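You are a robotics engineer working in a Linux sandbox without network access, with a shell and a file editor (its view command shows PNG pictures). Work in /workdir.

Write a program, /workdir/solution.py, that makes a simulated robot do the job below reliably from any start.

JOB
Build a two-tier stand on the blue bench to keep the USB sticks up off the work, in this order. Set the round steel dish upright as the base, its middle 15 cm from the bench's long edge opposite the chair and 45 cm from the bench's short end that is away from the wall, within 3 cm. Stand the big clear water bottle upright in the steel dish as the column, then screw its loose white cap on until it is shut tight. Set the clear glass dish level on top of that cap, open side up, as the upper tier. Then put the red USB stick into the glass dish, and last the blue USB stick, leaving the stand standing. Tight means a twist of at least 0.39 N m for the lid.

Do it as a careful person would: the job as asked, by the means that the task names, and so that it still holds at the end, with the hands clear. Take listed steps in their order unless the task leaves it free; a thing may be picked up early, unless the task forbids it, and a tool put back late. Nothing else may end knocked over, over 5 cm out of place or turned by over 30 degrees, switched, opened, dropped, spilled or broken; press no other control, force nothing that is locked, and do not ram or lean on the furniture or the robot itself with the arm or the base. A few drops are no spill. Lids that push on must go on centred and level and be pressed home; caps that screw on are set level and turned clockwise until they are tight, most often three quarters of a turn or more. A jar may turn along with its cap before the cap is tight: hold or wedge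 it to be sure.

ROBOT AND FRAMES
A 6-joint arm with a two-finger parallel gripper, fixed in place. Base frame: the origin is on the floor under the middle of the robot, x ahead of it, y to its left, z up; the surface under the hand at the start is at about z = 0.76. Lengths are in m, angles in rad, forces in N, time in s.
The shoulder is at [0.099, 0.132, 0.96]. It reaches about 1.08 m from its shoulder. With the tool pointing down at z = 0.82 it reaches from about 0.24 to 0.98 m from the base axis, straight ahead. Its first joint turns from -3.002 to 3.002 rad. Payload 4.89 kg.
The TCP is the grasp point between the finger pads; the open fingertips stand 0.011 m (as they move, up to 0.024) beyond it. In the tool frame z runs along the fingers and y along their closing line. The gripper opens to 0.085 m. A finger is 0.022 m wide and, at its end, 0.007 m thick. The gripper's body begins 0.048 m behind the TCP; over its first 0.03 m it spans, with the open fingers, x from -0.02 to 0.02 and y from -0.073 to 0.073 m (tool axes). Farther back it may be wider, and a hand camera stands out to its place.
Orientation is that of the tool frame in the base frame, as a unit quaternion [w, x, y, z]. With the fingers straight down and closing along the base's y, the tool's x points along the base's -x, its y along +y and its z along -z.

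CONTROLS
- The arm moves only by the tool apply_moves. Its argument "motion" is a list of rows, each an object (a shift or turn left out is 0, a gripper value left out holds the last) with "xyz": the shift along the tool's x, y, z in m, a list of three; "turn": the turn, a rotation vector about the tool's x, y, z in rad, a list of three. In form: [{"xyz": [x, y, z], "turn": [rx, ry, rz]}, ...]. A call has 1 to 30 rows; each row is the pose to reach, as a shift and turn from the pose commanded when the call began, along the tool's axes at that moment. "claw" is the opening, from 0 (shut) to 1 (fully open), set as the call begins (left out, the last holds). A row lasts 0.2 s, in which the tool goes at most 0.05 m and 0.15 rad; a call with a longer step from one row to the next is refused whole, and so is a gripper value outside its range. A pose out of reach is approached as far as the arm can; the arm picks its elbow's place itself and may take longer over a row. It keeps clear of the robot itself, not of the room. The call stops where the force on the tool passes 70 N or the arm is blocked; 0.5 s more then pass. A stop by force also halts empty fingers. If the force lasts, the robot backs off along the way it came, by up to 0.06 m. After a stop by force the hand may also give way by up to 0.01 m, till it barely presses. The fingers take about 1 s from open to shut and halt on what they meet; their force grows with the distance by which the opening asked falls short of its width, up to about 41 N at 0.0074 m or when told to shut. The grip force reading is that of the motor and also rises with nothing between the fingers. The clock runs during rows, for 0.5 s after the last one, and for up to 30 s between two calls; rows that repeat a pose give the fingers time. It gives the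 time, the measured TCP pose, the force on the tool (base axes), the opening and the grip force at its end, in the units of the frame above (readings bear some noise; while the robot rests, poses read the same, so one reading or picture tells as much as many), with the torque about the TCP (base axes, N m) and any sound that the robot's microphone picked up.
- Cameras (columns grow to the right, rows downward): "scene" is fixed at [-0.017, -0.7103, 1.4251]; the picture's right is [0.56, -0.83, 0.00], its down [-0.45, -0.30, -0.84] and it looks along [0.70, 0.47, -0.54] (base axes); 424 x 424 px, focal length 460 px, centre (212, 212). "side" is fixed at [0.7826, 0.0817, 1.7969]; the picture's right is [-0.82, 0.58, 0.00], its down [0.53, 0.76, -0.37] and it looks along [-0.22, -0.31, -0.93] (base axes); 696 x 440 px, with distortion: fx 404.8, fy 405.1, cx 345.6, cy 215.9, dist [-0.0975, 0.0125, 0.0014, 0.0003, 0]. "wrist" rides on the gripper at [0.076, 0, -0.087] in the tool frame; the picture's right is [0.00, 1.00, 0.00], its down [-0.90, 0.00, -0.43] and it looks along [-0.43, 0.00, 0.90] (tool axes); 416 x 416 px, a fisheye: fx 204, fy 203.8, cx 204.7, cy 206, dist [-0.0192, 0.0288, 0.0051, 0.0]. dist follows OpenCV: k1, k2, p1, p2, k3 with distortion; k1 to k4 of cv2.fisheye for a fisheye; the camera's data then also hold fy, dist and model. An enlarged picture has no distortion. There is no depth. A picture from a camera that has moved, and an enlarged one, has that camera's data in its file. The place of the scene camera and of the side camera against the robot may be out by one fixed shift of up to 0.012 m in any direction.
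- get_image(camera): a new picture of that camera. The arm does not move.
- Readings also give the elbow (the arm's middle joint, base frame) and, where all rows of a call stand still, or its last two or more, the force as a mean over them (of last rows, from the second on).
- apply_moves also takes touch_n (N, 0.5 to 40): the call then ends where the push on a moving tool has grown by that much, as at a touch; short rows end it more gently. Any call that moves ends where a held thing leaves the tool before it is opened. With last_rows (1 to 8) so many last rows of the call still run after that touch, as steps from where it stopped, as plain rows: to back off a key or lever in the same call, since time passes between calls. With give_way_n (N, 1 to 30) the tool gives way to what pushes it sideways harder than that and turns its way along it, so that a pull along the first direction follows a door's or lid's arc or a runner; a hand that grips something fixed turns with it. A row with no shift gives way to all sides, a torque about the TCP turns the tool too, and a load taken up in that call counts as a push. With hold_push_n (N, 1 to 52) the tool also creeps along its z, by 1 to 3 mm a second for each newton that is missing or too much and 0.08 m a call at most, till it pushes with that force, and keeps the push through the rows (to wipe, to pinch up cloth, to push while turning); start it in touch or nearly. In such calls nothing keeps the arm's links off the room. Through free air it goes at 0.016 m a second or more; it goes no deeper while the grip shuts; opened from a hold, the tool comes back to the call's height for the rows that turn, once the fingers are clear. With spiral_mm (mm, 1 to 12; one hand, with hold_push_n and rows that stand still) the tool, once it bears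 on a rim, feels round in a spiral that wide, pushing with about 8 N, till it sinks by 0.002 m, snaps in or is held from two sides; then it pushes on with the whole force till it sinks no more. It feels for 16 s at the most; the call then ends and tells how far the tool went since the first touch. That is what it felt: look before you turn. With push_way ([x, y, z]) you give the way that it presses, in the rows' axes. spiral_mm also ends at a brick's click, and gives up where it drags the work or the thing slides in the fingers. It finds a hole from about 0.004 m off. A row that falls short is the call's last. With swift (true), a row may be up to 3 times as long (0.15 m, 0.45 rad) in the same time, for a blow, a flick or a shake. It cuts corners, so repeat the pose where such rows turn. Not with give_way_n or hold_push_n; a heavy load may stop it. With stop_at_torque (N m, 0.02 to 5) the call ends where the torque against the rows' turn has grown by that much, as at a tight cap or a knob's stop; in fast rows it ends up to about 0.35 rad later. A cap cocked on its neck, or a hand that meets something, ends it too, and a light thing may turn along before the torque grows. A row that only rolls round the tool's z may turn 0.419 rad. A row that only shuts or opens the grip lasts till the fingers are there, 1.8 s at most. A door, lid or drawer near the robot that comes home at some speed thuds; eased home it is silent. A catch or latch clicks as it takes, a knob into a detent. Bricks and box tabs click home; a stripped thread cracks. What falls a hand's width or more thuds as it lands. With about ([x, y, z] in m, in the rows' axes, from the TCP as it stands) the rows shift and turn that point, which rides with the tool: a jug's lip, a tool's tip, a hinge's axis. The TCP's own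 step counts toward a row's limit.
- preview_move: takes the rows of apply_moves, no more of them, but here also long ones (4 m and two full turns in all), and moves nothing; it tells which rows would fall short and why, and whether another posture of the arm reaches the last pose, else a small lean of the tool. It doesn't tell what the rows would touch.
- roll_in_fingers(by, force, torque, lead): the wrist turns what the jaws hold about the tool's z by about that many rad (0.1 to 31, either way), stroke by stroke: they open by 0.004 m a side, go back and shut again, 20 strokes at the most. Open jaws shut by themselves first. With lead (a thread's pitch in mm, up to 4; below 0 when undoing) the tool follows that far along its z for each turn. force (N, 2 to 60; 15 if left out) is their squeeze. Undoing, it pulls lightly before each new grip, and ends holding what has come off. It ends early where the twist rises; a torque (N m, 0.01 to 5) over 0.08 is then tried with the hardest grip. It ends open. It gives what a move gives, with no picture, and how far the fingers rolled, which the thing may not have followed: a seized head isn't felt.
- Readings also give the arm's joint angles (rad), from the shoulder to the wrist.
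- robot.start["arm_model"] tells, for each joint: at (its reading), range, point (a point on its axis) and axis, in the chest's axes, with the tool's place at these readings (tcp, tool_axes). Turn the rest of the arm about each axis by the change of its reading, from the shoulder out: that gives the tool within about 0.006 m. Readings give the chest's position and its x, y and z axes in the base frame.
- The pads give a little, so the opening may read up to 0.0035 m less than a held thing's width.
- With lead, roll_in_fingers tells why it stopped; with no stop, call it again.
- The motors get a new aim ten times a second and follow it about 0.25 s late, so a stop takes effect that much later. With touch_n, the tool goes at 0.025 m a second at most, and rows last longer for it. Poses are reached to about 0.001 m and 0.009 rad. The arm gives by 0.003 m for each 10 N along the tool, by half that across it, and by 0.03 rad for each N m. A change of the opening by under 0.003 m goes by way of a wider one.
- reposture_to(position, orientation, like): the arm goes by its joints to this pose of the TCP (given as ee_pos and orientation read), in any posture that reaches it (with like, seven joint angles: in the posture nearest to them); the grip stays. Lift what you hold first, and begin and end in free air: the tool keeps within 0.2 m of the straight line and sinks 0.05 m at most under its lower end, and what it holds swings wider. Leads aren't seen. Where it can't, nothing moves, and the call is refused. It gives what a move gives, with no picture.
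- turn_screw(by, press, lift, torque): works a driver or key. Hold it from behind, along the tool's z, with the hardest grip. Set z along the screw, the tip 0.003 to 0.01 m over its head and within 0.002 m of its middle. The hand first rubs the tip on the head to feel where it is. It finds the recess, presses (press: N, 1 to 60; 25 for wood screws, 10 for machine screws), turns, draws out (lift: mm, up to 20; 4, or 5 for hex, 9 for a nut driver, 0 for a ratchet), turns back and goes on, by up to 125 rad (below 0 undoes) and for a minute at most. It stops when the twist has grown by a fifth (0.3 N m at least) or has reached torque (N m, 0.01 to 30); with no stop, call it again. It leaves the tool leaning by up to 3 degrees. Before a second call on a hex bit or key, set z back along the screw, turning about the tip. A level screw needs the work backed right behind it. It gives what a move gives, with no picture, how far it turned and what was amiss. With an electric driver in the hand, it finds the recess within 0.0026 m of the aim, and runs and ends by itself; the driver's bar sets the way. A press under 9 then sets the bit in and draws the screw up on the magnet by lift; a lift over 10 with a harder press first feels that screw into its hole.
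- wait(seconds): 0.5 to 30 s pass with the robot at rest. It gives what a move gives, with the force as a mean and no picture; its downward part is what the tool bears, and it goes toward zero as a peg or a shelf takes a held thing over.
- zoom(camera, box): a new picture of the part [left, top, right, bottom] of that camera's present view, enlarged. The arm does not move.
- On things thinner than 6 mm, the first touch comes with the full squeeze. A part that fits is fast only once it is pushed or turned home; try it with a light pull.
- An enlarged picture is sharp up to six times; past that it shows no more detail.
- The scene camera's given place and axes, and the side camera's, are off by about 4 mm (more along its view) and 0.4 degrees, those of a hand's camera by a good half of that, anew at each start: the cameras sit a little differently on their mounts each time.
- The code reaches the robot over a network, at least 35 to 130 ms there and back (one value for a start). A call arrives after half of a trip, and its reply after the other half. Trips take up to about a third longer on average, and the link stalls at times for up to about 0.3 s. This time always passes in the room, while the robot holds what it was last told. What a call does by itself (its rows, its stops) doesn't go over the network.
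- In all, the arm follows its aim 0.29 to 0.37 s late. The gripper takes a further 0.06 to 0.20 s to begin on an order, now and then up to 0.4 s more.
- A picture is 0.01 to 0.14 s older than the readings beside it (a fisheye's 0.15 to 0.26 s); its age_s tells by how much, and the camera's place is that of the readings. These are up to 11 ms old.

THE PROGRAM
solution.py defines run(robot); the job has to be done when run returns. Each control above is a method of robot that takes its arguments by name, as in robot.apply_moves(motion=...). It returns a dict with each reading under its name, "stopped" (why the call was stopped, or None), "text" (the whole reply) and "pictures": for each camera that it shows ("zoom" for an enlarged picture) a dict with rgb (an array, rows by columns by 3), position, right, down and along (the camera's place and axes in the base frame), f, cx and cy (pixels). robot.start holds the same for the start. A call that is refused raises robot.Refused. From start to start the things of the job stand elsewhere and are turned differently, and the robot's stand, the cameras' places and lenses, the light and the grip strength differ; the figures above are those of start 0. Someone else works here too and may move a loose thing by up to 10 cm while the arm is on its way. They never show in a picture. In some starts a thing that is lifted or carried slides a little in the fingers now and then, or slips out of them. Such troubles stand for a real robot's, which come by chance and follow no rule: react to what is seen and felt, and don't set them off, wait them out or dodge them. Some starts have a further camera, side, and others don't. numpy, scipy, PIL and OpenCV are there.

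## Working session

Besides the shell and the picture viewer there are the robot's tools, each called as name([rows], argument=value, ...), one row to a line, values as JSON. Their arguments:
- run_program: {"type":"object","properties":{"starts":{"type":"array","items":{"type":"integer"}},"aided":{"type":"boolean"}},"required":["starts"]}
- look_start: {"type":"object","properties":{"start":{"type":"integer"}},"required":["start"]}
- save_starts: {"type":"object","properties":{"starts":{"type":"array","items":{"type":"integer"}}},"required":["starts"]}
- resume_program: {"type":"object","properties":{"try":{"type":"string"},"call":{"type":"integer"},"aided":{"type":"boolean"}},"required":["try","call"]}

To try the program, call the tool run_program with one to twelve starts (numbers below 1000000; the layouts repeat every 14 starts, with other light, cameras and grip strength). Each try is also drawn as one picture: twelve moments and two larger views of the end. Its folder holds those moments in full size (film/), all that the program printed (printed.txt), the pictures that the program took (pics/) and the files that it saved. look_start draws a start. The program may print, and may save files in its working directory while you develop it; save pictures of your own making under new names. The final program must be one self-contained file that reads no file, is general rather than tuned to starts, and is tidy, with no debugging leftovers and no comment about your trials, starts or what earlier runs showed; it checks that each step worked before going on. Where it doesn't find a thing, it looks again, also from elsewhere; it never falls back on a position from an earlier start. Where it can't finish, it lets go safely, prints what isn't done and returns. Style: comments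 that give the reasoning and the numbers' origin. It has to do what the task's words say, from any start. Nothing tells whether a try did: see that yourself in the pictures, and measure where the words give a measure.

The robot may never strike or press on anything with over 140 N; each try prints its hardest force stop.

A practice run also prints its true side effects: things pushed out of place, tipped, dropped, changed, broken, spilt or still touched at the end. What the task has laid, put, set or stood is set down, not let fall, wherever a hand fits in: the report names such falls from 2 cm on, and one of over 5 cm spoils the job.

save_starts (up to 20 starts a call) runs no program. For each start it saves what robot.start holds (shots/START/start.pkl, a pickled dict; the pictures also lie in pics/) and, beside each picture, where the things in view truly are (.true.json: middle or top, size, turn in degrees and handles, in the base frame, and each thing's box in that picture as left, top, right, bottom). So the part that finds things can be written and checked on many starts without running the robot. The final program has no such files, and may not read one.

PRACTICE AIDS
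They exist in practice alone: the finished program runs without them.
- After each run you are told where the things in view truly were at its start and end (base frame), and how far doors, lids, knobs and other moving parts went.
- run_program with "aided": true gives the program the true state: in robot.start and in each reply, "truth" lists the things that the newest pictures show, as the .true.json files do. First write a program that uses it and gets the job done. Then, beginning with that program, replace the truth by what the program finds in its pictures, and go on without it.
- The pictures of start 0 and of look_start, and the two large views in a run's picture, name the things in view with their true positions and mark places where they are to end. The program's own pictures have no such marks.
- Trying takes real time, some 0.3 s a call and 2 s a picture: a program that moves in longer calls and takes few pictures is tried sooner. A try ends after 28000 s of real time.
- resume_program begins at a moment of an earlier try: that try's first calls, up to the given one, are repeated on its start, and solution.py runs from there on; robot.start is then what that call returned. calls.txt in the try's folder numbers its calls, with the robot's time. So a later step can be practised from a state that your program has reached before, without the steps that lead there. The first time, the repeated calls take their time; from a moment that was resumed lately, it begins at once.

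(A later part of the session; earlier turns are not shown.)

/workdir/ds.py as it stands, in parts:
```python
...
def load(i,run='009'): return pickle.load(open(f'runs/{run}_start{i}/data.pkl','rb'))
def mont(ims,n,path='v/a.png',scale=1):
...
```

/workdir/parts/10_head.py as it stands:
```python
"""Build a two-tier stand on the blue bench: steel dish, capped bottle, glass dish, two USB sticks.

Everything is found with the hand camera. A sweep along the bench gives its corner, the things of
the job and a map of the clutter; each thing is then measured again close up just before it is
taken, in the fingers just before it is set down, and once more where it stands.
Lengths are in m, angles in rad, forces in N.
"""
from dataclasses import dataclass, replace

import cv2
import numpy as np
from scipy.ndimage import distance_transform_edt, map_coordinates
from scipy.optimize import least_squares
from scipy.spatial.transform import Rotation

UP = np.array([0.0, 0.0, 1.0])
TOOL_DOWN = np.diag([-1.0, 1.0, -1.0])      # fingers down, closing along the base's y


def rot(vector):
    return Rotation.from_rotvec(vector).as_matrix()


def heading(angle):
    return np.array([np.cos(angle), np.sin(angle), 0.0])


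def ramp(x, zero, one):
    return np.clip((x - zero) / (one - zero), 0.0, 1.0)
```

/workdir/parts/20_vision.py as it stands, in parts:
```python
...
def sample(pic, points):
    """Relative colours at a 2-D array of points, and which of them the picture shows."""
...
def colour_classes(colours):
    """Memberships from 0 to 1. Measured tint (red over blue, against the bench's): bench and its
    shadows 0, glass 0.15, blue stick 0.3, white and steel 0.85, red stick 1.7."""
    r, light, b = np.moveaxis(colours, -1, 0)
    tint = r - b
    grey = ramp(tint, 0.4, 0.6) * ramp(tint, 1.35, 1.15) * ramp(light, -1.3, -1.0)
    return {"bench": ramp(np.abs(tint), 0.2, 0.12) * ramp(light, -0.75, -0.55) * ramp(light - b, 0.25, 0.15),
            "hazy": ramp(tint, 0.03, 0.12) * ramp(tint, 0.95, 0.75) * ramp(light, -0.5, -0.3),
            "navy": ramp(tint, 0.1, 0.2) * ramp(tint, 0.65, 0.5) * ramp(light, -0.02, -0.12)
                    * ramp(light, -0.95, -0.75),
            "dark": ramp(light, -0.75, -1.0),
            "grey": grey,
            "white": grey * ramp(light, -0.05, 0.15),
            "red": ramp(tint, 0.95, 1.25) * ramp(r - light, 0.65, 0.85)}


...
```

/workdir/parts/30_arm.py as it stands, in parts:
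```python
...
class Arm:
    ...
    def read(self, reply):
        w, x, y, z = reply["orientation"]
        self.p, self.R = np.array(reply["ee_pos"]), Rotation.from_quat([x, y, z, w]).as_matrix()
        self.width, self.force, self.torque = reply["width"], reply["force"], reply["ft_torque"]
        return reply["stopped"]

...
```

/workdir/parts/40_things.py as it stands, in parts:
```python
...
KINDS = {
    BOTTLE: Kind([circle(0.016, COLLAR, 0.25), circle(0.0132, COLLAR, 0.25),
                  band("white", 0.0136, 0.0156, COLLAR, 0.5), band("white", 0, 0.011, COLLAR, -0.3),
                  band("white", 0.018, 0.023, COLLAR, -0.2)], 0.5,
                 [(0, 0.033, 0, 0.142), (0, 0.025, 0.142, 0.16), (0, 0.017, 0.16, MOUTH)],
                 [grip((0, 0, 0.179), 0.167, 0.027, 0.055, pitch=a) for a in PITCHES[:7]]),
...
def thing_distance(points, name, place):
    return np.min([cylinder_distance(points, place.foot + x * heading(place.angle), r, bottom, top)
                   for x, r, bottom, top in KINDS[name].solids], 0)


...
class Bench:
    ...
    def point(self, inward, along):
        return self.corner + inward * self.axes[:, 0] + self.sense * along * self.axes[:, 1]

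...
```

```bash
cd /workdir; cat parts/30_arm.py parts/40_things.py
```

```text
# ------------------------------------------------------------------------------------- the arm

FULL_OPEN = 0.085
CAMERA = np.array([0.076, 0.0, -0.087])     # the hand camera in the tool frame
# From the arm's model: first axis in the chest frame, TCP to wrist, the wrist's two offsets, and
# upper arm plus forearm (0.817) less a margin from the stretched-out elbow.
SHOULDER, HAND_LENGTH, WRIST_SIDE, WRIST_BACK, STRETCH = np.array([0.06, 0, 0]), 0.242, 0.134, 0.1, 0.802
ROLL_LIMIT = 2.8                            # of the last joint's 3.05 either way


class Setback(Exception):
    """A step did not go as planned; it is tried again from a fresh look."""


def fingertip(opening):
    """How far the tips stand beyond the TCP: they swing on 57 mm links, from 0.024 to 0.011."""
    return 0.024 - 0.057 + np.sqrt(0.057 ** 2 - (opening / 2 - 0.0065) ** 2)


def attitude(yaw, lean):
    return rot([lean[0], lean[1], 0.0]) @ rot(yaw * UP) @ TOOL_DOWN


def hand_spheres(opening):
    """The gripper, camera and flange as rows of (x, y, z, radius) in the tool frame."""
    tip, pad = fingertip(opening), opening / 2
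    knuckle = 0.046 + 0.01 * opening / FULL_OPEN
    finger = [(x, pad + 0.004, tip - d, 0.005) for x in (-0.007, 0.007) for d in (0.005, 0.014)]
    finger += [(0, pad + 0.009, tip - 0.024, 0.012), (0, pad + 0.012, tip - 0.042, 0.016),
               (0, (pad + 0.014 + knuckle) / 2, -0.042, 0.018), (0, knuckle, -0.064, 0.018),
               (0, 0.038, -0.085, 0.022)]
    body = [(0, 0, z, 0.043) for z in (-0.09, -0.12, -0.15, -0.18, -0.21)]
    camera = [(*CAMERA, 0.031), (0.05, 0, -0.11, 0.025)]
    return np.array(finger + [(x, -y, z, r) for x, y, z, r in finger] + body + camera)


class Arm:
    """Moves to base-frame poses, always from the measured pose, and takes calibrated pictures."""

    def __init__(self, robot):
        self.robot = robot
        self.read(robot.start)
        self.shoulder = np.array(robot.start["chest position"]) + SHOULDER
        self.opening = self.width
        self.holding = False
        self.camera_error = np.zeros(6)     # shift and turn in the camera's own axes
        self.lens = robot.get_image(camera="wrist")["pictures"]["wrist"]
        self.mount = (self.R.T @ (self.lens["position"] - self.p),
                      self.R.T @ np.column_stack([self.lens[k] for k in ("right", "down", "along")]))

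    def read(self, reply):
        w, x, y, z = reply["orientation"]
        self.p, self.R = np.array(reply["ee_pos"]), Rotation.from_quat([x, y, z, w]).as_matrix()
        self.width, self.force, self.torque = reply["width"], reply["force"], reply["ft_torque"]
        return reply["stopped"]

    def wrist(self, p, R):
        """For poses (N x 3, N x 3 x 3): first joint, last joint, whether they are in reach, and
        points along the wrist housings and the forearm's end."""
        centre = p - HAND_LENGTH * R[:, :, 2]
        d = centre - self.shoulder
        radius = np.maximum(np.hypot(d[:, 0], d[:, 1]), 2 * WRIST_SIDE)
        first = np.arctan2(d[:, 1], d[:, 0]) - np.arcsin(WRIST_SIDE / radius)
        side = np.column_stack([-np.sin(first), np.cos(first), 0 * first])
        outward = np.cross(R[:, :, 2], side)
        outward /= np.linalg.norm(outward, axis=1)[:, None]
        last = np.arctan2((outward * R[:, :, 1]).sum(1), -(outward * R[:, :, 0]).sum(1))
        inner = centre - WRIST_BACK * outward
        forearm = inner - WRIST_SIDE * side
        reached = np.linalg.norm(forearm - self.shoulder, axis=1) < STRETCH
        points = [centre + 0.02 * outward, centre - 0.03 * outward, centre - 0.065 * outward]
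        points += [inner + s * side for s in (0.02, -0.02, -0.06, -0.1, -0.14)]
        return first, last, reached, np.stack(points, 1)

    def angles(self, p, R):
        """Yaw and lean of a pose, with the yaw unwound to where the last joint can follow."""
        axis = np.cross(-UP, R[:, 2])
        lean = axis * np.arcsin(np.linalg.norm(axis)) / (np.linalg.norm(axis) + 1e-12)
        flat = rot(lean).T @ R @ TOOL_DOWN
        yaw = np.arctan2(flat[1, 0], flat[0, 0])
        first, last = (a[0] for a in self.wrist(p[None], R[None])[:2])
        return np.array([yaw + 2 * np.pi * np.round((first - last - yaw) / (2 * np.pi)), *lean[:2]])

    def between(self, start, goal, shares):
        a, b = self.angles(*start), self.angles(*goal)
        mixed = a + np.outer(shares, b - a)
        return start[0] + np.outer(shares, goal[0] - start[0]), np.array([attitude(m[0], m[1:]) for m in mixed])

    def rows(self, motion, **options):
        """One call. Returns whether it was stopped; a thing lost on the way is a setback."""
        stopped = self.read(self.robot.apply_moves(motion=motion, **options))
        if stopped and "left the tool" in stopped:
            if self.holding:
                self.holding = False
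                raise Setback("it slipped out of the fingers")
            return False
        return bool(stopped)

    def move(self, p, R=None, speed=0.2, within=0.004, touch=None):
        """Go straight to a pose, easing in and out. Returns whether a touch ended the move."""
        goal = np.asarray(p, float), self.R if R is None else R
        options = {} if touch is None else {"touch_n": touch}
        for attempt in range(6):
            distance = np.linalg.norm(goal[0] - self.p)
            turn = np.linalg.norm(self.angles(*goal) - self.angles(self.p, self.R))
            if attempt and distance < within and turn < max(5 * within, 0.004):
                break
            steps = max(distance / (0.2 * speed), turn / 0.13, 1e-6)    # a row lasts 0.2 s
            share = min(1.0, 24 / steps)
            count = int(np.ceil(steps * share))
            pace = np.ones(count) if touch or count < 2 else np.r_[0.25, 0.6, np.ones(count - 1), 0.8, 0.4, 0.1]
            points, turns = self.between((self.p, self.R), goal, share * np.cumsum(pace) / pace.sum())
            motion = [{"xyz": (self.R.T @ (q - self.p)).tolist(),
                       "turn": Rotation.from_matrix(self.R.T @ Q).as_rotvec().tolist()}
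                      for q, Q in zip(points, turns)]
            if self.rows(motion, **options):
                if touch is None:
                    raise Setback("the arm met something on its way")
                return True
        if np.linalg.norm(goal[0] - self.p) > 0.01:
            raise Setback("the arm fell short of a pose")
        return False

    def set_opening(self, opening):
        if opening > self.opening:
            self.holding = False
        if abs(opening - self.opening) > 1e-3:
            self.opening = opening
            self.rows([{}], claw=min(1.0, opening / FULL_OPEN))

    def corrected(self, pic, error=None):
        error = self.camera_error if error is None else error
        axes = np.column_stack([pic[k] for k in ("right", "down", "along")])
        right, down, along = (axes @ rot(error[3:])).T
        return dict(pic, position=pic["position"] + axes @ error[:3], right=right, down=down, along=along)

    def settle(self):
        """A fisheye picture is up to 0.26 s older than its pose, so the hand must have been still."""
        self.rows([{}])

    def wide_picture(self):
        self.settle()
        return dict(self.robot.get_image(camera="wrist")["pictures"]["wrist"], free_rows=226)  # then fingers

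    def close_picture(self, point, radius):
        """An enlarged picture of the ball of that radius round a point, as the camera gives it."""
        self.settle()
        right, down, along = (self.R @ self.mount[1]).T
        lens = dict(self.lens, position=self.p + self.R @ self.mount[0], right=right, down=down, along=along)
        size = lens["rgb"].shape[0]
        half = lens["f"] * np.arctan(radius / np.linalg.norm(point - lens["position"]))
        half = int(np.clip(half, size / 12, size / 3))      # sharp up to six times
        u, v = np.clip(project(lens, point), half, size - half).astype(int).tolist()
        return self.robot.zoom(camera="wrist", box=[u - half, v - half, u + half, v + half])["pictures"]["zoom"]


# ---------------------------------------------------------------------------------- the things

STEEL, BOTTLE, CAP, GLASS, RED, BLUE = ("steel dish", "water bottle", "white cap", "glass dish",
                                        "red USB stick", "blue USB stick")
# Heights over each thing's own foot, measured from calibrated close-ups and by touch.
STEEL_FLOOR, GLASS_FLOOR, GLASS_RIM = 0.004, 0.004, 0.0305
COLLAR, MOUTH, SHUT_TOP = 0.1728, 0.188, 0.1915     # the bottle's white ring, its mouth, its shut cap
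CAP_HEIGHT, STICK_HALF, STICK_HEIGHT = 0.016, 0.029, 0.009


@dataclass
class Grip:
    """The tool's pose in a thing's own frame."""
    p: np.ndarray
    R: np.ndarray
    width: float                # what the fingers read on it
    opening: float              # on the way in and out
    cost: float
    final: bool                 # fit for the thing's place in the stand, not just to move it aside


def grip(point, lowest, width, opening, turn=0.0, pitch=0.0, final=True):
    """Pads round `point`, leaning about their closing line, no corner of a tip under `lowest`."""
    R = rot(turn * UP) @ TOOL_DOWN @ rot([0, pitch, 0])
    bite = (point[2] - lowest - 0.011 * abs(np.sin(pitch))) / np.cos(pitch)
    return Grip(np.array(point) - (fingertip(width) - bite) * R[:, 2], R, width, opening,
                abs(pitch) + (0 if final else 2), final)


def rim_pinch(side, pitch):
    """The steel dish is as wide as the open gripper, so its wall is pinched. The wall slopes
    outward, and the fingers lean with it so that the dish stays level."""
    R = TOOL_DOWN @ rot([side * 0.38, 0, 0]) @ rot([0, pitch, 0])
    tips = np.array([0, side * 0.0368, 0.0088 + 0.011 * abs(np.sin(pitch))])
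    return Grip(tips - fingertip(0.004) * R[:, 2], R, 0.005, 0.02, abs(pitch), True)


PITCHES = np.radians([0, 8, -8, 16, -16, 24, -24, 32, -32])
STICK_GRIPS = [grip((0, 0, 0.0045), 0.0015, width, opening, turn + flip, pitch, final=not turn and abs(pitch) < 0.3)
               for turn, width, opening in ((0, 0.018, 0.036), (np.pi / 2, 0.058, 0.078))
               for flip in (0, np.pi) for pitch in PITCHES]
STICK_SOLIDS = [(x, 0.011, 0.0, STICK_HEIGHT) for x in (-0.02, -0.007, 0.007, 0.02)]


@dataclass
class Kind:
    shape: list
    accept: float               # least score of a close-up; true ones score about 0.2 more
    solids: list                # upright cylinders: (place along its x, radius, bottom, top)
    grips: list
    round: bool = True

    @property
    def radius(self):
        return max(abs(x) + r for x, r, _, _ in self.solids)

    @property
    def height(self):
        return max(top for _, _, _, top in self.solids)


KINDS = {
    BOTTLE: Kind([circle(0.016, COLLAR, 0.25), circle(0.0132, COLLAR, 0.25),
                  band("white", 0.0136, 0.0156, COLLAR, 0.5), band("white", 0, 0.011, COLLAR, -0.3),
                  band("white", 0.018, 0.023, COLLAR, -0.2)], 0.5,
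                 [(0, 0.033, 0, 0.142), (0, 0.025, 0.142, 0.16), (0, 0.017, 0.16, MOUTH)],
                 [grip((0, 0, 0.179), 0.167, 0.027, 0.055, pitch=a) for a in PITCHES[:7]]),
    STEEL: Kind([circle(0.0416, 0.0163, 0.5), band("grey", 0, 0.039, 0.0163, 0.5),
                 band("grey", 0.044, 0.05, 0.0163, -0.4)], 0.62,
                [(0, 0.042, 0, 0.017)], [rim_pinch(s, a) for s in (1, -1) for a in PITCHES[:3]]),
    CAP: Kind([circle(0.016, CAP_HEIGHT, 0.4), band("white", 0, 0.015, CAP_HEIGHT, 0.6),
               band("white", 0.018, 0.023, CAP_HEIGHT, -0.6)], 0.62,
              [(0, 0.016, 0, CAP_HEIGHT)],
              [grip((0, 0, 0.009), 0.003, 0.032, 0.05, pitch=a, final=not a) for a in PITCHES]),
    GLASS: Kind([circle(0.035, GLASS_RIM, 0.3), circle(0.0318, GLASS_RIM, 0.25), circle(0.0338, 0.0045, 0.15),
                 circle(0.0308, 0.0045, 0.15), band("hazy", 0, 0.031, GLASS_RIM, 0.25),
                 band("hazy", 0.04, 0.048, 0.0045, -0.1), band("grey", 0.033, 0.041, GLASS_RIM, -0.4)], 0.48,
                [(0, 0.035, 0, GLASS_RIM)], [grip((0, 0, 0.018), 0.005, 0.069, FULL_OPEN, pitch=a) for a in PITCHES]),
    RED: Kind(stick_shape("red"), 0.58, STICK_SOLIDS, STICK_GRIPS, round=False),
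    BLUE: Kind(stick_shape("navy"), 0.52, STICK_SOLIDS, STICK_GRIPS, round=False),
}


@dataclass
class Place:
    foot: np.ndarray
    angle: float = 0.0


def spot(pics, name, near, half, res, count=1):
    """The best matches of a thing whose foot is at near's height, whichever way it is turned."""
    kind = KINDS[name]
    angles = (0.0,) if kind.round else np.arange(36) * np.pi / 18
    return match(pics, kind.shape, near, half, res, angles, count=count)


def measure(pic, name, near, half):
    """A thing's score and place from one close picture: first to a millimetre, then finely."""
    kind = KINDS[name]
    _, foot, angle = spot([pic], name, near, half, 0.001)[0]
    angles = (0.0,) if kind.round else angle + 0.03 * np.arange(-4, 5)
    pixel = np.linalg.norm(foot - pic["position"]) / pic["f"]
    score, foot, angle = match([pic], kind.shape, foot, 0.003, np.clip(pixel, 0.0004, 0.001), angles)[0]
    return score, Place(foot, angle)


def cylinder_distance(points, centre, radius, bottom, top):
    across = np.hypot(points[..., 0] - centre[0], points[..., 1] - centre[1]) - radius
    along = np.maximum(centre[2] + bottom - points[..., 2], points[..., 2] - centre[2] - top)
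    return np.hypot(np.maximum(across, 0), np.maximum(along, 0)) + np.minimum(np.maximum(across, along), 0)


def thing_distance(points, name, place):
    return np.min([cylinder_distance(points, place.foot + x * heading(place.angle), r, bottom, top)
                   for x, r, bottom, top in KINDS[name].solids], 0)


def thing_spheres(name):
    """Points on a thing's outside, as spheres of no radius in its own frame."""
    return np.array([(x + r * np.cos(a), r * np.sin(a), z, 0.0) for x, r, bottom, top in KINDS[name].solids
                     for z in np.linspace(bottom, top, 2 + int((top - bottom) / 0.03))
                     for a in np.arange(12) * np.pi / 6])


# ----------------------------------------------------------------------------------- the bench

@dataclass
class Bench:
    """Axes: x inward from the long edge on the robot's side, y along it, z up. The chair stands
    at the far edge. The corner is that of the free short end, beyond which there is open floor."""
    corner: np.ndarray
    axes: np.ndarray
    sense: float                # +1 where the bench lies toward +y of the corner

    def point(self, inward, along):
        return self.corner + inward * self.axes[:, 0] + self.sense * along * self.axes[:, 1]

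    def coordinates(self, points):
        return (points - self.corner) @ self.axes * [1, self.sense, 1]


def find_bench(pics, height):
    """Fit the lines where the blue top meets the dark floor. The flag says if an end was seen."""
    res = 0.003
    grid = plane_grid(np.array([0.7, 0.0, height]), np.eye(3), (170, 300), res)
    cues = plane_cues(pics, grid)
    top, floor = (cv2.GaussianBlur(cues[k], (0, 0), 2.0) for k in ("bench", "dark"))
    slope = np.stack(np.gradient(top - floor), -1)
    border = (top > 0.2) & (floor > 0.2) & (np.linalg.norm(slope, axis=-1) > 0.12)
    points, normals = grid[border][:, :2], slope[border] / np.linalg.norm(slope[border], axis=-1)[:, None]

    def line(normal, usable):
        """The points on the best-supported line that faces this way."""
        facing = usable & (normals @ normal > 0.95)
        offsets = points @ normal
        counts, edges = np.histogram(offsets[facing], np.arange(-1.5, 1.5, 0.004))
        middle = edges[np.convolve(counts, [1, 2, 1], "same").argmax()] + 0.002
        return facing & (abs(offsets - middle) < 0.008)

    everywhere = np.ones(len(points), bool)
    edge = max((line(heading(a)[:2], everywhere) for a in np.radians(np.arange(-45, 46))), key=np.sum)
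    if edge.sum() < 100:
        raise Setback("the bench's edge is not in view")
    middle = points[edge].mean(0)
    inward = np.linalg.svd(points[edge] - middle, full_matrices=False)[2][1]
    inward *= np.sign(inward @ middle)
    axes = rot(np.arctan2(inward[1], inward[0]) * UP)
    along, near = axes[:2, 1], (points - middle) @ inward < 0.25
    sense, short = max(((s, line(s * along, near)) for s in (1, -1)), key=lambda e: e[1].sum())
    seen = short.sum() > 50
    corner = middle + along * ((points[short] - middle) @ along).mean() if seen else middle
    return Bench(np.r_[corner, height], axes, sense), seen


class Clutter:
    """Distance to whatever else stands on the bench, carved from the sweep's wide pictures."""
    CELL, LOW = 0.008, 0.04     # anything that is not bare bench counts as at least LOW high

    def __init__(self, pics, bench, length, things):
        self.bench = bench
        cells = np.indices((int(0.5 / self.CELL), int(length / self.CELL), int(0.32 / self.CELL)))
        x, y, z = (cells[..., None] + 0.5) * self.CELL
        voxels = bench.point(x, y) + z * UP
        res, counts = 0.003, (120, int((length / 2 + 0.2) / 0.003))
        middle = bench.point(0.25, length / 2)
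        grid = plane_grid(middle, bench.axes, counts, res)
        views = [sample(pic, grid) for pic in pics]
        colours = np.array([np.where(seen[..., None], cv2.GaussianBlur(c, (0, 0), 1.0), np.nan) for c, seen in views])
        off_bench = bench.coordinates(grid)[..., :2].min(-1) < 0.008
        bare, flat, hits = (np.zeros(voxels.shape[:3], int) for _ in range(3))
        for pic, (colour, seen), own in zip(pics, views, colours):
            eye = pic["position"]
            known = np.zeros(seen.shape, bool)              # covered by a thing of the job
            for name, place in things.items():
                for h in np.linspace(0, KINDS[name].height, 2 + int(KINDS[name].height / 0.015)):
                    known |= thing_distance(grid + (eye - grid) * h / (eye[2] - middle[2]), name, place) < 0.012
            blue = (abs(colour[..., 0] - colour[..., 2]) < 0.3) & (colour[..., 1] > -0.7)
            empty = seen & ~known & (blue | off_bench & (colour[..., 1] < -1.0))
            # What looks alike from the other places too, when laid flat on the bench, is flat.
            alike = (abs(colours - own).max(-1) < 0.2).sum(0) - 1
            lying = seen & ~known & (alike >= np.maximum(1, 0.6 * (np.isfinite(colours[..., 0]).sum(0) - 1)))
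            ground = eye + (voxels - eye) * (eye[2] - middle[2]) / np.maximum(eye[2] - voxels[..., 2:], 0.01)
            i, j = np.moveaxis(np.rint(((ground - middle) @ bench.axes)[..., :2] / res).astype(int) + counts, -1, 0)
            inside = (i >= 0) & (j >= 0) & (i < seen.shape[0]) & (j < seen.shape[1])
            for votes, mask in ((bare, empty), (flat, lying), (hits, seen & ~known & ~empty)):
                mask = mask if votes is hits else cv2.erode(mask.astype(np.uint8), np.ones((3, 3), np.uint8))
                votes[inside] += mask[i[inside], j[inside]]
        solid = (bare == 0) & (hits >= 2)
        base = cv2.morphologyEx(solid[..., 0].astype(np.uint8), cv2.MORPH_OPEN, np.ones((2, 2), np.uint8)) > 0
        tall = np.where(solid & (flat == 0), z[..., 0], 0).max(-1)
        self.heights = np.maximum(self.LOW * base, tall * cv2.dilate(base.astype(np.uint8), np.ones((3, 3), np.uint8)))
        self.field = distance_transform_edt(z[..., 0] > self.heights[..., None]) * self.CELL - self.CELL / 2

    def distance(self, points):
        cells = self.bench.coordinates(points) / self.CELL - 0.5
        inside = np.clip(cells, 0, np.array(self.field.shape) - 1)
        within = map_coordinates(self.field, np.moveaxis(inside, -1, 0), order=1)
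        return np.where(within > 0, np.hypot(within, self.CELL * np.linalg.norm(cells - inside, axis=-1)),
                        within + self.CELL * np.linalg.norm(cells - inside, axis=-1))
```

```bash
cd /workdir; cat t5.py; echo ------; cat t7.py; echo ------; cat ds.py; echo -----; cat p4.py; echo ----; cat aid.py; echo ---; cat t4.py
```

```text
from ds import *
import time,sys
for f in ['parts/10_head.py','parts/20_vision.py','shapes_try.py']: exec(open(f).read())
np.set_printoptions(linewidth=200,precision=1,suppress=True)
def corrected(pic,e):
    C=np.array([pic['right'],pic['down'],pic['along']]).T; N=C@rot(e[3:6])
    return dict(pic,position=pic['position']+C@e[:3],right=N[:,0],down=N[:,1],along=N[:,2])
def calib(D,use=range(7),verbose=False):
    c=np.array(D['T']['distilled water bottle']['centre']); c[2]=.76
    pics=[e['pic'] for e in D['pics'] if e['tag']=='ring']; pics=[pics[k] for k in use]
    x=np.r_[np.zeros(6),c+[0,0,.169]]
    for it in range(2):
        px=[];sc=[]
        for p in pics:
            q=corrected(p,x); s,P,_=match([q],SH['ring'],x[6:]-.169*UP,.008,.0003)[0]; px.append(project(q,P+.169*UP)); sc.append(s)
        def res(x):
            r=[(project(corrected(p,x),x[6:])-u)/p['f']*np.linalg.norm(x[6:]-p['position'])/.0002 for p,u in zip(pics,px)]
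            return np.r_[np.ravel(r),x[:3]/.002,x[3:6]/.003]
        o=least_squares(res,x,x_scale=.001); x=o.x
    if verbose: print('t',x[:3]*1e3,'r',np.degrees(x[3:6])*10,'ring',(x[6:]-c)*1e3,'maxres mm %.2f'%(abs(o.fun[:-6]).max()*.2),np.array(sc)*10)
    return x
if __name__=='__main__':
  X={}
  for i in range(12):
    D=load(i); x=X[i]=calib(D,verbose=True); T=D['T']; s='    '
    for e in D['pics']:
        n=e['tag']
        if n in T:
            c=np.array(T[n]['centre']); c[2]=.76; q=corrected(e['pic'],x)
            sc,P,a=match([q],SH[n],c,.012,.001,np.arange(36)*np.pi/18 if n[0]=='u' else (0.,))[0]
            sc,P,a=match([q],SH[n],P,.003,.0004,a+np.arange(-3,4)*.03 if n[0]=='u' else (0.,))[0]
            s+=f"{n[:2]} {sc:.2f}{(P-c)[:2]*1e3}"+(f"{(np.degrees(a)-T[n]['yaw']+90)%180-90:.0f}" if n[0]=='u' else '')+' '
    print(s)
  pickle.dump(X,open('cal009.pkl','wb'))
------
from ds import *
import time,sys
for f in ['parts/10_head.py','parts/20_vision.py','parts/30_arm.py','parts/40_things.py']: exec(open(f).read())
np.set_printoptions(linewidth=200,precision=1,suppress=True)
NM={STEEL:'steel parts dish',BOTTLE:'distilled water bottle',CAP:'lid',GLASS:'glass dish',RED:'u0',BLUE:'u1'}
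if __name__=='__main__':
  ims=[]
  for i in range(12):
    D=load(i); T=D['T']; st=[t for t in D['start']['truth'] if 'top' in t][0]['top']; true=np.array([st[0]-.13,st[1]+.95,.76])
    pics=[dict(e['pic'],free_rows=226) for e in D['pics'] if e['tag']=='plain']
    b0,s0=find_bench([dict(D['start']['pictures']['wrist'],free_rows=226)],.76)
    t0=time.time(); b,s=find_bench(pics,.76); t1=time.time()
    th={n:Place(np.r_[T[m]['centre'][:2],.76],np.radians(T[m]['yaw'])) for n,m in NM.items()}
    C=Clutter(pics,b,1.25,th)
    print(i,s0,(b0.corner-true)*1e3,np.degrees(b0.axes[1,0]).round(1),s,(b.corner-true)*1e3,np.degrees(b.axes[1,0]).round(1),b.sense,round(t1-t0,1),round(time.time()-t1,1))
    im=cv2.applyColorMap(np.clip(C.heights/.2*255,0,255).astype(np.uint8),cv2.COLORMAP_JET)[...,::-1]
    ims.append(cv2.resize(im,None,fx=3.4,fy=3.4,interpolation=0))
  mont(ims,3)
------
import pickle,glob,numpy as np,cv2
def load(i,run='009'): return pickle.load(open(f'runs/{run}_start{i}/data.pkl','rb'))
def mont(ims,n,path='v/a.png',scale=1):
    ims=[i if i.ndim==3 else cv2.cvtColor(np.clip(i,0,255).astype(np.uint8),cv2.COLOR_GRAY2RGB) for i in ims]
    h=max(i.shape[0] for i in ims); w=max(i.shape[1] for i in ims)
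    o=[cv2.copyMakeBorder(np.clip(i,0,255).astype(np.uint8),0,h-i.shape[0],0,w-i.shape[1],0) for i in ims]
    while len(o)%n: o.append(np.zeros_like(o[0]))
    m=np.vstack([np.hstack(o[k:k+n]) for k in range(0,len(o),n)])[...,::-1]
    if scale!=1: m=cv2.resize(m,None,fx=scale,fy=scale,interpolation=cv2.INTER_AREA)
    cv2.imwrite(path,m)
-----
def run(robot):
    A=Arm(robot); o=robot.start; D={'start':o,'pics':[]}
    st=tr(o,'bare bench strip')['top']; ex,ey=st[0]-.13,st[1]+.95
    T={}
    def upd(o):
        for t in o.get('truth',[]):
            if 'centre' not in t: continue
            n=t['name']
            if n==U:
                if 'u0' not in T or np.linalg.norm(np.array(T['u0']['centre'])-t['centre'])<.005: T['u0']=t
                else: T['u1']=t
            elif n in (S,B,G) or (n==L and t['centre'][2]<.77 and t['size'][0]<.035): T[n]=t
    upd(o)
    def keep(tag,pic):
        D['pics'].append(dict(tag=tag,pic=pic,p=A.p.copy(),R=A.R.copy(),truth=A.o.get('truth'),width=A.o['width']))
    for k in range(6):
        y=ey-.1-.2*k
        A.go([ex+.14+.076,y,1.10],0,(0,0),hold=1)
        keep('plain',robot.get_image(camera='wrist')['pictures']['wrist'])
        keep('survey',A.zoom(np.array([ex+.15,y,.76]),.25))
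        upd(A.o)
    def view(P,off,yaw,lean,r,tag):
        R=attitude(yaw,lean); p=P-R@np.array(off)
        A.go(p,yaw,lean,hold=2); keep(tag,A.zoom(P,r))
    b=np.array(T[B]['centre']); b[2]=.93
    A.go([b[0],b[1],1.08])
    for off,yaw,lean in [([.04,0,.13],0,(0,0)),([0,0,.055],0,(0,0)),([.02,.02,.06],1.3,(.4,0)),([0,0,.055],1.3,(0,0)),([.04,0,.13],-1.8,(0,0)),([0,0,.055],-1.8,(0,0)),([.02,-.02,.06],-1.8,(-.4,0))]:
        view(b,off,yaw,lean,.04,'ring')
    A.go([b[0],b[1],1.03],0,(0,0))
    for n,r in [(S,.07),(G,.06),(L,.04),('u0',.05),('u1',.05)]:
        c=np.array(T[n]['centre']); c[2]=.77
        A.go([c[0]+.04,c[1],1.03],0,(0,0))
        view(c,[.04,0,.24],0,(0,0),r*1.5,n)
        if np.linalg.norm(c[:2]-b[:2])>.17 and c[0]<ex+.2:
            view(c,[0,0,.085],0,(0,0),r,n); A.go([c[0],c[1],1.03])
    D['T']=T
    pickle.dump(D,open('data.pkl','wb'))
----
def tr(o,name,near=None):
    c=[t for t in o['truth'] if t['name']==name]
    if name=='lid': c=[t for t in c if abs(t['size'][0]-.032)<.002 and t['size'][2]<.018] or c
    if near is not None: c.sort(key=lambda t:np.linalg.norm(np.array(t['centre'][:2])-near[:2]))
    return c[0] if c else None
def show(A,tag,*names):
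    o=A.o
    print(tag,'t',o['t'],'p',o['ee_pos'],'F',o['force'],'M',o['ft_torque'],'w',o['width'],'g',o['grip_force'],'j6',o['joint angles'][-1],'stop',o['stopped'])
    extra=[l for l in o['text'].split('\n') if l.split(':')[0] not in ('t','ee_pos','orientation','force','ft_torque','width','grip_force','joint angles','elbow',"joints allow a turn about the tool's z of",'chest position','chest axes')]
    if extra: print('    +',extra)
    for n in names:
        t=tr(o,n)
        if t: print('     ',n,t['centre'],'yaw',t['yaw'],'tilt',t['tilt'],t['foot_top_z'])
def zoomat(A,cam,P,half):
    if cam=='wrist' or cam not in CAM: CAM[cam]=A.r.get_image(camera=cam)['pictures'][cam]
    u=project(CAM[cam],P)[0]
    return A.r.zoom(camera=cam,box=[int(u[0]-half),int(u[1]-half),int(u[0]+half),int(u[1]+half)])
S,B,G,L,U='steel parts dish','distilled water bottle','glass dish','lid','usb stick'
CAM={}
def brief(A,tag):
    if tag in ('deeper',): return
    o=A.o; l,b,s=tr(o,L),tr(o,B),tr(o,S)
    f=lambda t: (t['centre'],t['yaw'],t['tilt']) if t else None
    print(tag,o['t'],o['ee_pos'],'F',o['force'],'M',o['ft_torque'],'w',o['width'],'j6',o['joint angles'][-1],'L',f(l),'B',f(b),'S',s and s['yaw'],(o['stopped'] or '')[:60], [l for l in o['text'].split('\n') if 'sound' in l or 'hear' in l])
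---
from ds import *
import time,sys
for f in ['parts/10_head.py','parts/20_vision.py','shapes_try.py']: exec(open(f).read())
np.set_printoptions(linewidth=200,precision=1,suppress=True)
for kind in ['plain','survey']:
  print(kind)
  for i in range(12):
    D=load(i); T=D['T']; st=[t for t in D['start']['truth'] if 'top' in t][0]['top']
    pics=[e['pic'] for e in D['pics'] if e['tag']==kind]
    if kind=='plain':
        for p in pics: p['free_rows']=226
    s=f'{i:2d} '; t0=time.time()
    for n,sh in SH.items():
        c=np.array(T[n if n!='ring' else 'distilled water bottle']['centre'])
        r=match(pics,sh,np.array([st[0]+.04,st[1]+.4,.76]),(.17,.55),.0015,np.arange(36)*np.pi/18 if n[0]=='u' else (0.,),count=3)
        good=[x for x in r if np.linalg.norm(x[1][:2]-c[:2])<.012]; bad=[x for x in r if np.linalg.norm(x[1][:2]-c[:2])>=.012]
        s+=f"{n[:5]} {good[0][0] if good else -1:.2f}/{bad[0][0]:.2f} | "
    print(s,round(time.time()-t0,1))
```

View /workdir/start0/pics/000_scene.png

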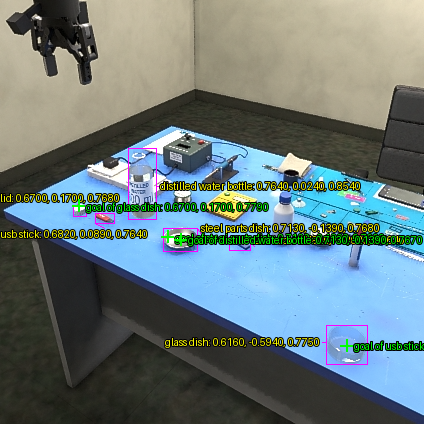

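```bash
cd /workdir; cat > t8.py <<'E'
from ds import *
ims=[]
for i in (4,7,9):
    D=load(i)
    pics=[e['pic'] for e in D['pics'] if e['tag']=='plain']
    ims+= [D['start']['pictures']['wrist']['rgb'][:260]]+[pics[k]['rgb'][:260] for k in (0,3,4)]
mont(ims,4)
E
python t8.py
```

```text
(no output)
```

View /workdir/v/a.png

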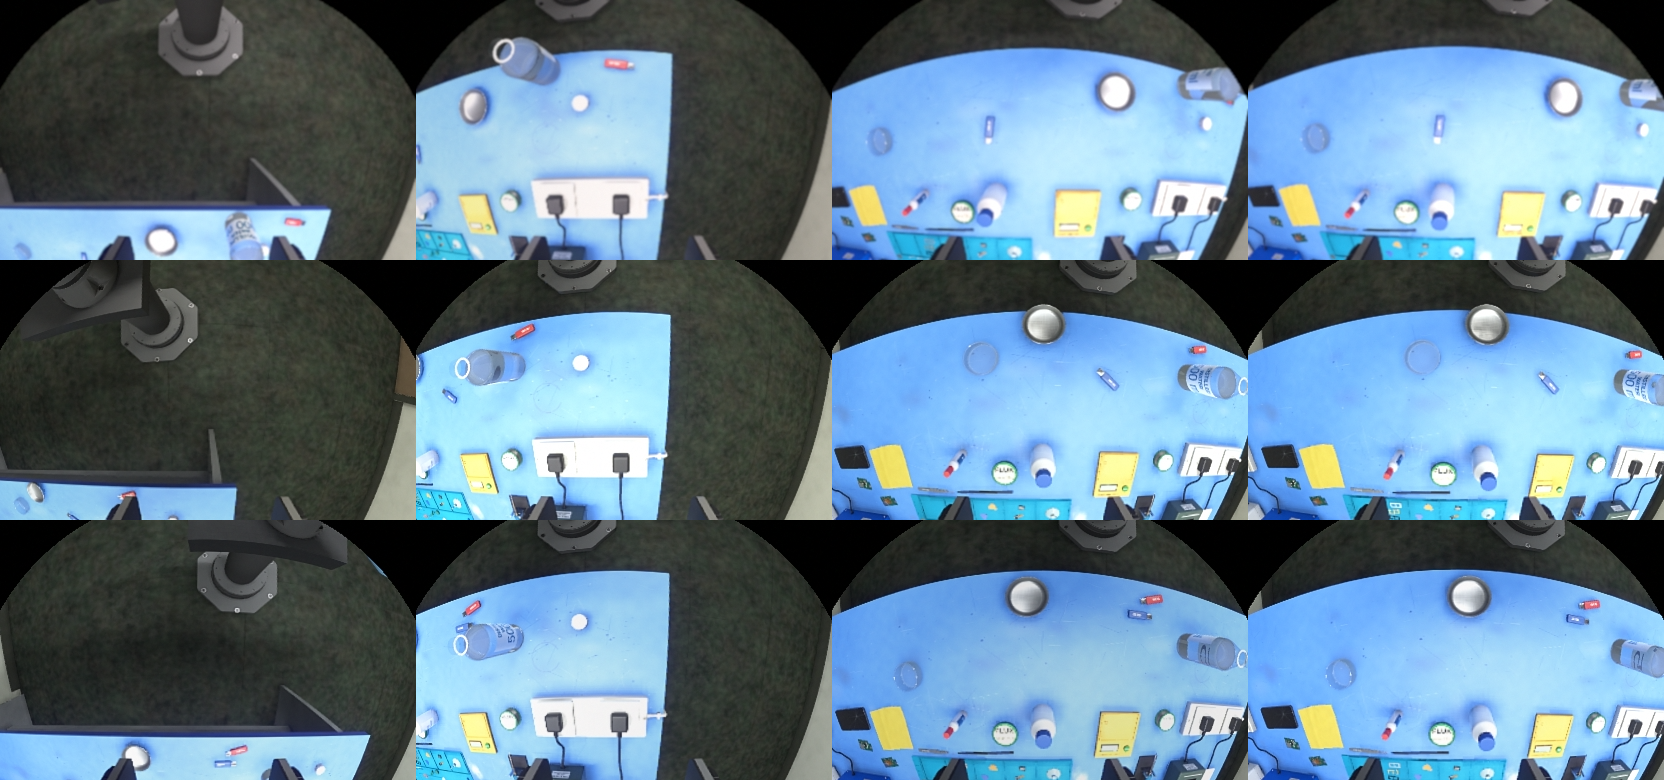

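```bash
cd /workdir; python - <<'E'
import re
s=open('parts/20_vision.py').read()
s=s.replace('''"bench": ramp(np.abs(tint), 0.2, 0.12) * ramp(light, -0.75, -0.55) * ramp(light - b, 0.25, 0.15),''','''"bench": ramp(tint, 0.6, 0.45) * ramp(light, -0.75, -0.55),''')
open('parts/20_vision.py','w').write(s)
s=open('parts/40_things.py').read()
i=s.index('class Clutter')
s=s[:i]+'''class Clutter:
    """Where other things stand on the bench: the places that no picture of the sweep shows bare."""
    RES = 0.003

    def __init__(self, pics, bench, length, things):
        self.bench = bench
        cells = np.indices((int(0.5 / self.RES), int(length / self.RES)))
        grid = bench.point(*(cells[..., None] + 0.5) * self.RES)
        covered, views = 0, 0
        for pic in pics:
            colours, seen = sample(pic, grid)
            eye = pic["position"]
            for name, place in things.items():              # the job's own things hide part of the view
                for h in np.linspace(0, KINDS[name].height, 2 + int(KINDS[name].height / 0.015)):
                    seen &= thing_distance(grid + (eye - grid) * h / (eye - bench.corner)[2], name, place) > 0.012
            seen &= (cells.min(0) > 3) & (np.linalg.norm(grid - eye, axis=-1) < 0.65)
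            # The bench's own colour changes with the sheen, so it is taken from close by.
            bare = (colour_classes(colours)["bench"] * seen * (abs(colours[..., 0] - colours[..., 2]) < 0.4))[..., None]
            local = cv2.GaussianBlur(colours * bare, (0, 0), 10) / (cv2.GaussianBlur(bare, (0, 0), 10)[..., None] + 1e-3)
            other = (abs(colours - local).max(-1) > THR) & seen
            covered += cv2.morphologyEx(other.astype(np.uint8), cv2.MORPH_CLOSE, np.ones((5, 5), np.uint8)) * seen
            views += seen
        self.ratio = covered / np.maximum(views, 1)
        taken = ((covered > 0.7 * views) & (views > 1)).astype(np.uint8)
        self.taken = taken = cv2.morphologyEx(taken, cv2.MORPH_OPEN, np.ones((3, 3), np.uint8))
        self.field = (distance_transform_edt(1 - taken) - distance_transform_edt(taken)) * self.RES
'''
open('parts/40_things.py','w').write(s)
s=open('t7.py').read()
s=s.replace("im=cv2.applyColorMap(np.clip(C.heights/.2*255,0,255).astype(np.uint8),cv2.COLORMAP_JET)[...,::-1]","im=np.stack([C.taken*255,C.ratio*200,C.ratio*200],-1).astype(np.uint8)").replace("fx=3.4,fy=3.4","fx=1.3,fy=1.3").replace("ims=[]","ims=[];THR=float(sys.argv[1])")
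open('t7.py','w').write(s)
E
python t7.py 0.18
```

```text
0 True [-0.6  6.6  0. ] 0.2 True [1.2 3.2 0. ] 0.2 -1 0.5 1.8
1 True [-6.1  4.7  0. ] 0.0 True [-6.1  3.1  0. ] 0.0 -1 0.5 1.9
2 True [-1.3  7.9  0. ] 0.1 True [-3.7  8.8  0. ] 0.1 -1 0.5 1.6
3 False [  -4.5 -598.7    0. ] -0.3 True [-4.5  7.   0. ] -0.1 -1 0.5 1.7
4 False [  -8.6 -499.4    0. ] 0.2 True [-6.4 -1.8  0. ] 0.0 -1 0.5 2.5
5 True [-6.6  3.1  0. ] 0.1 True [-2.6  2.4  0. ] 0.1 -1 0.8 2.3
6 True [-2.1  9.3  0. ] -0.1 True [-4.6  3.2  0. ] 0.0 -1 0.6 2.1
7 False [  -2.9 -678.6    0. ] -0.2 True [1.3 4.  0. ] 0.0 -1 0.5 1.7
8 True [-3.3 -0.5  0. ] 0.0 True [-1.5 -1.5  0. ] 0.0 -1 0.7 2.2
9 False [  -0.1 -625.6    0. ] 0.1 True [ 0.5 -0.7  0. ] 0.1 -1 0.5 1.6
10 True [-6.8  7.5  0. ] -0.0 True [-6.4  6.7  0. ] 0.1 -1 0.7 2.5
11 True [-2.4 17.9  0. ] -0.0 True [-4.6 10.1  0. ] 0.0 -1 0.5 1.6
```

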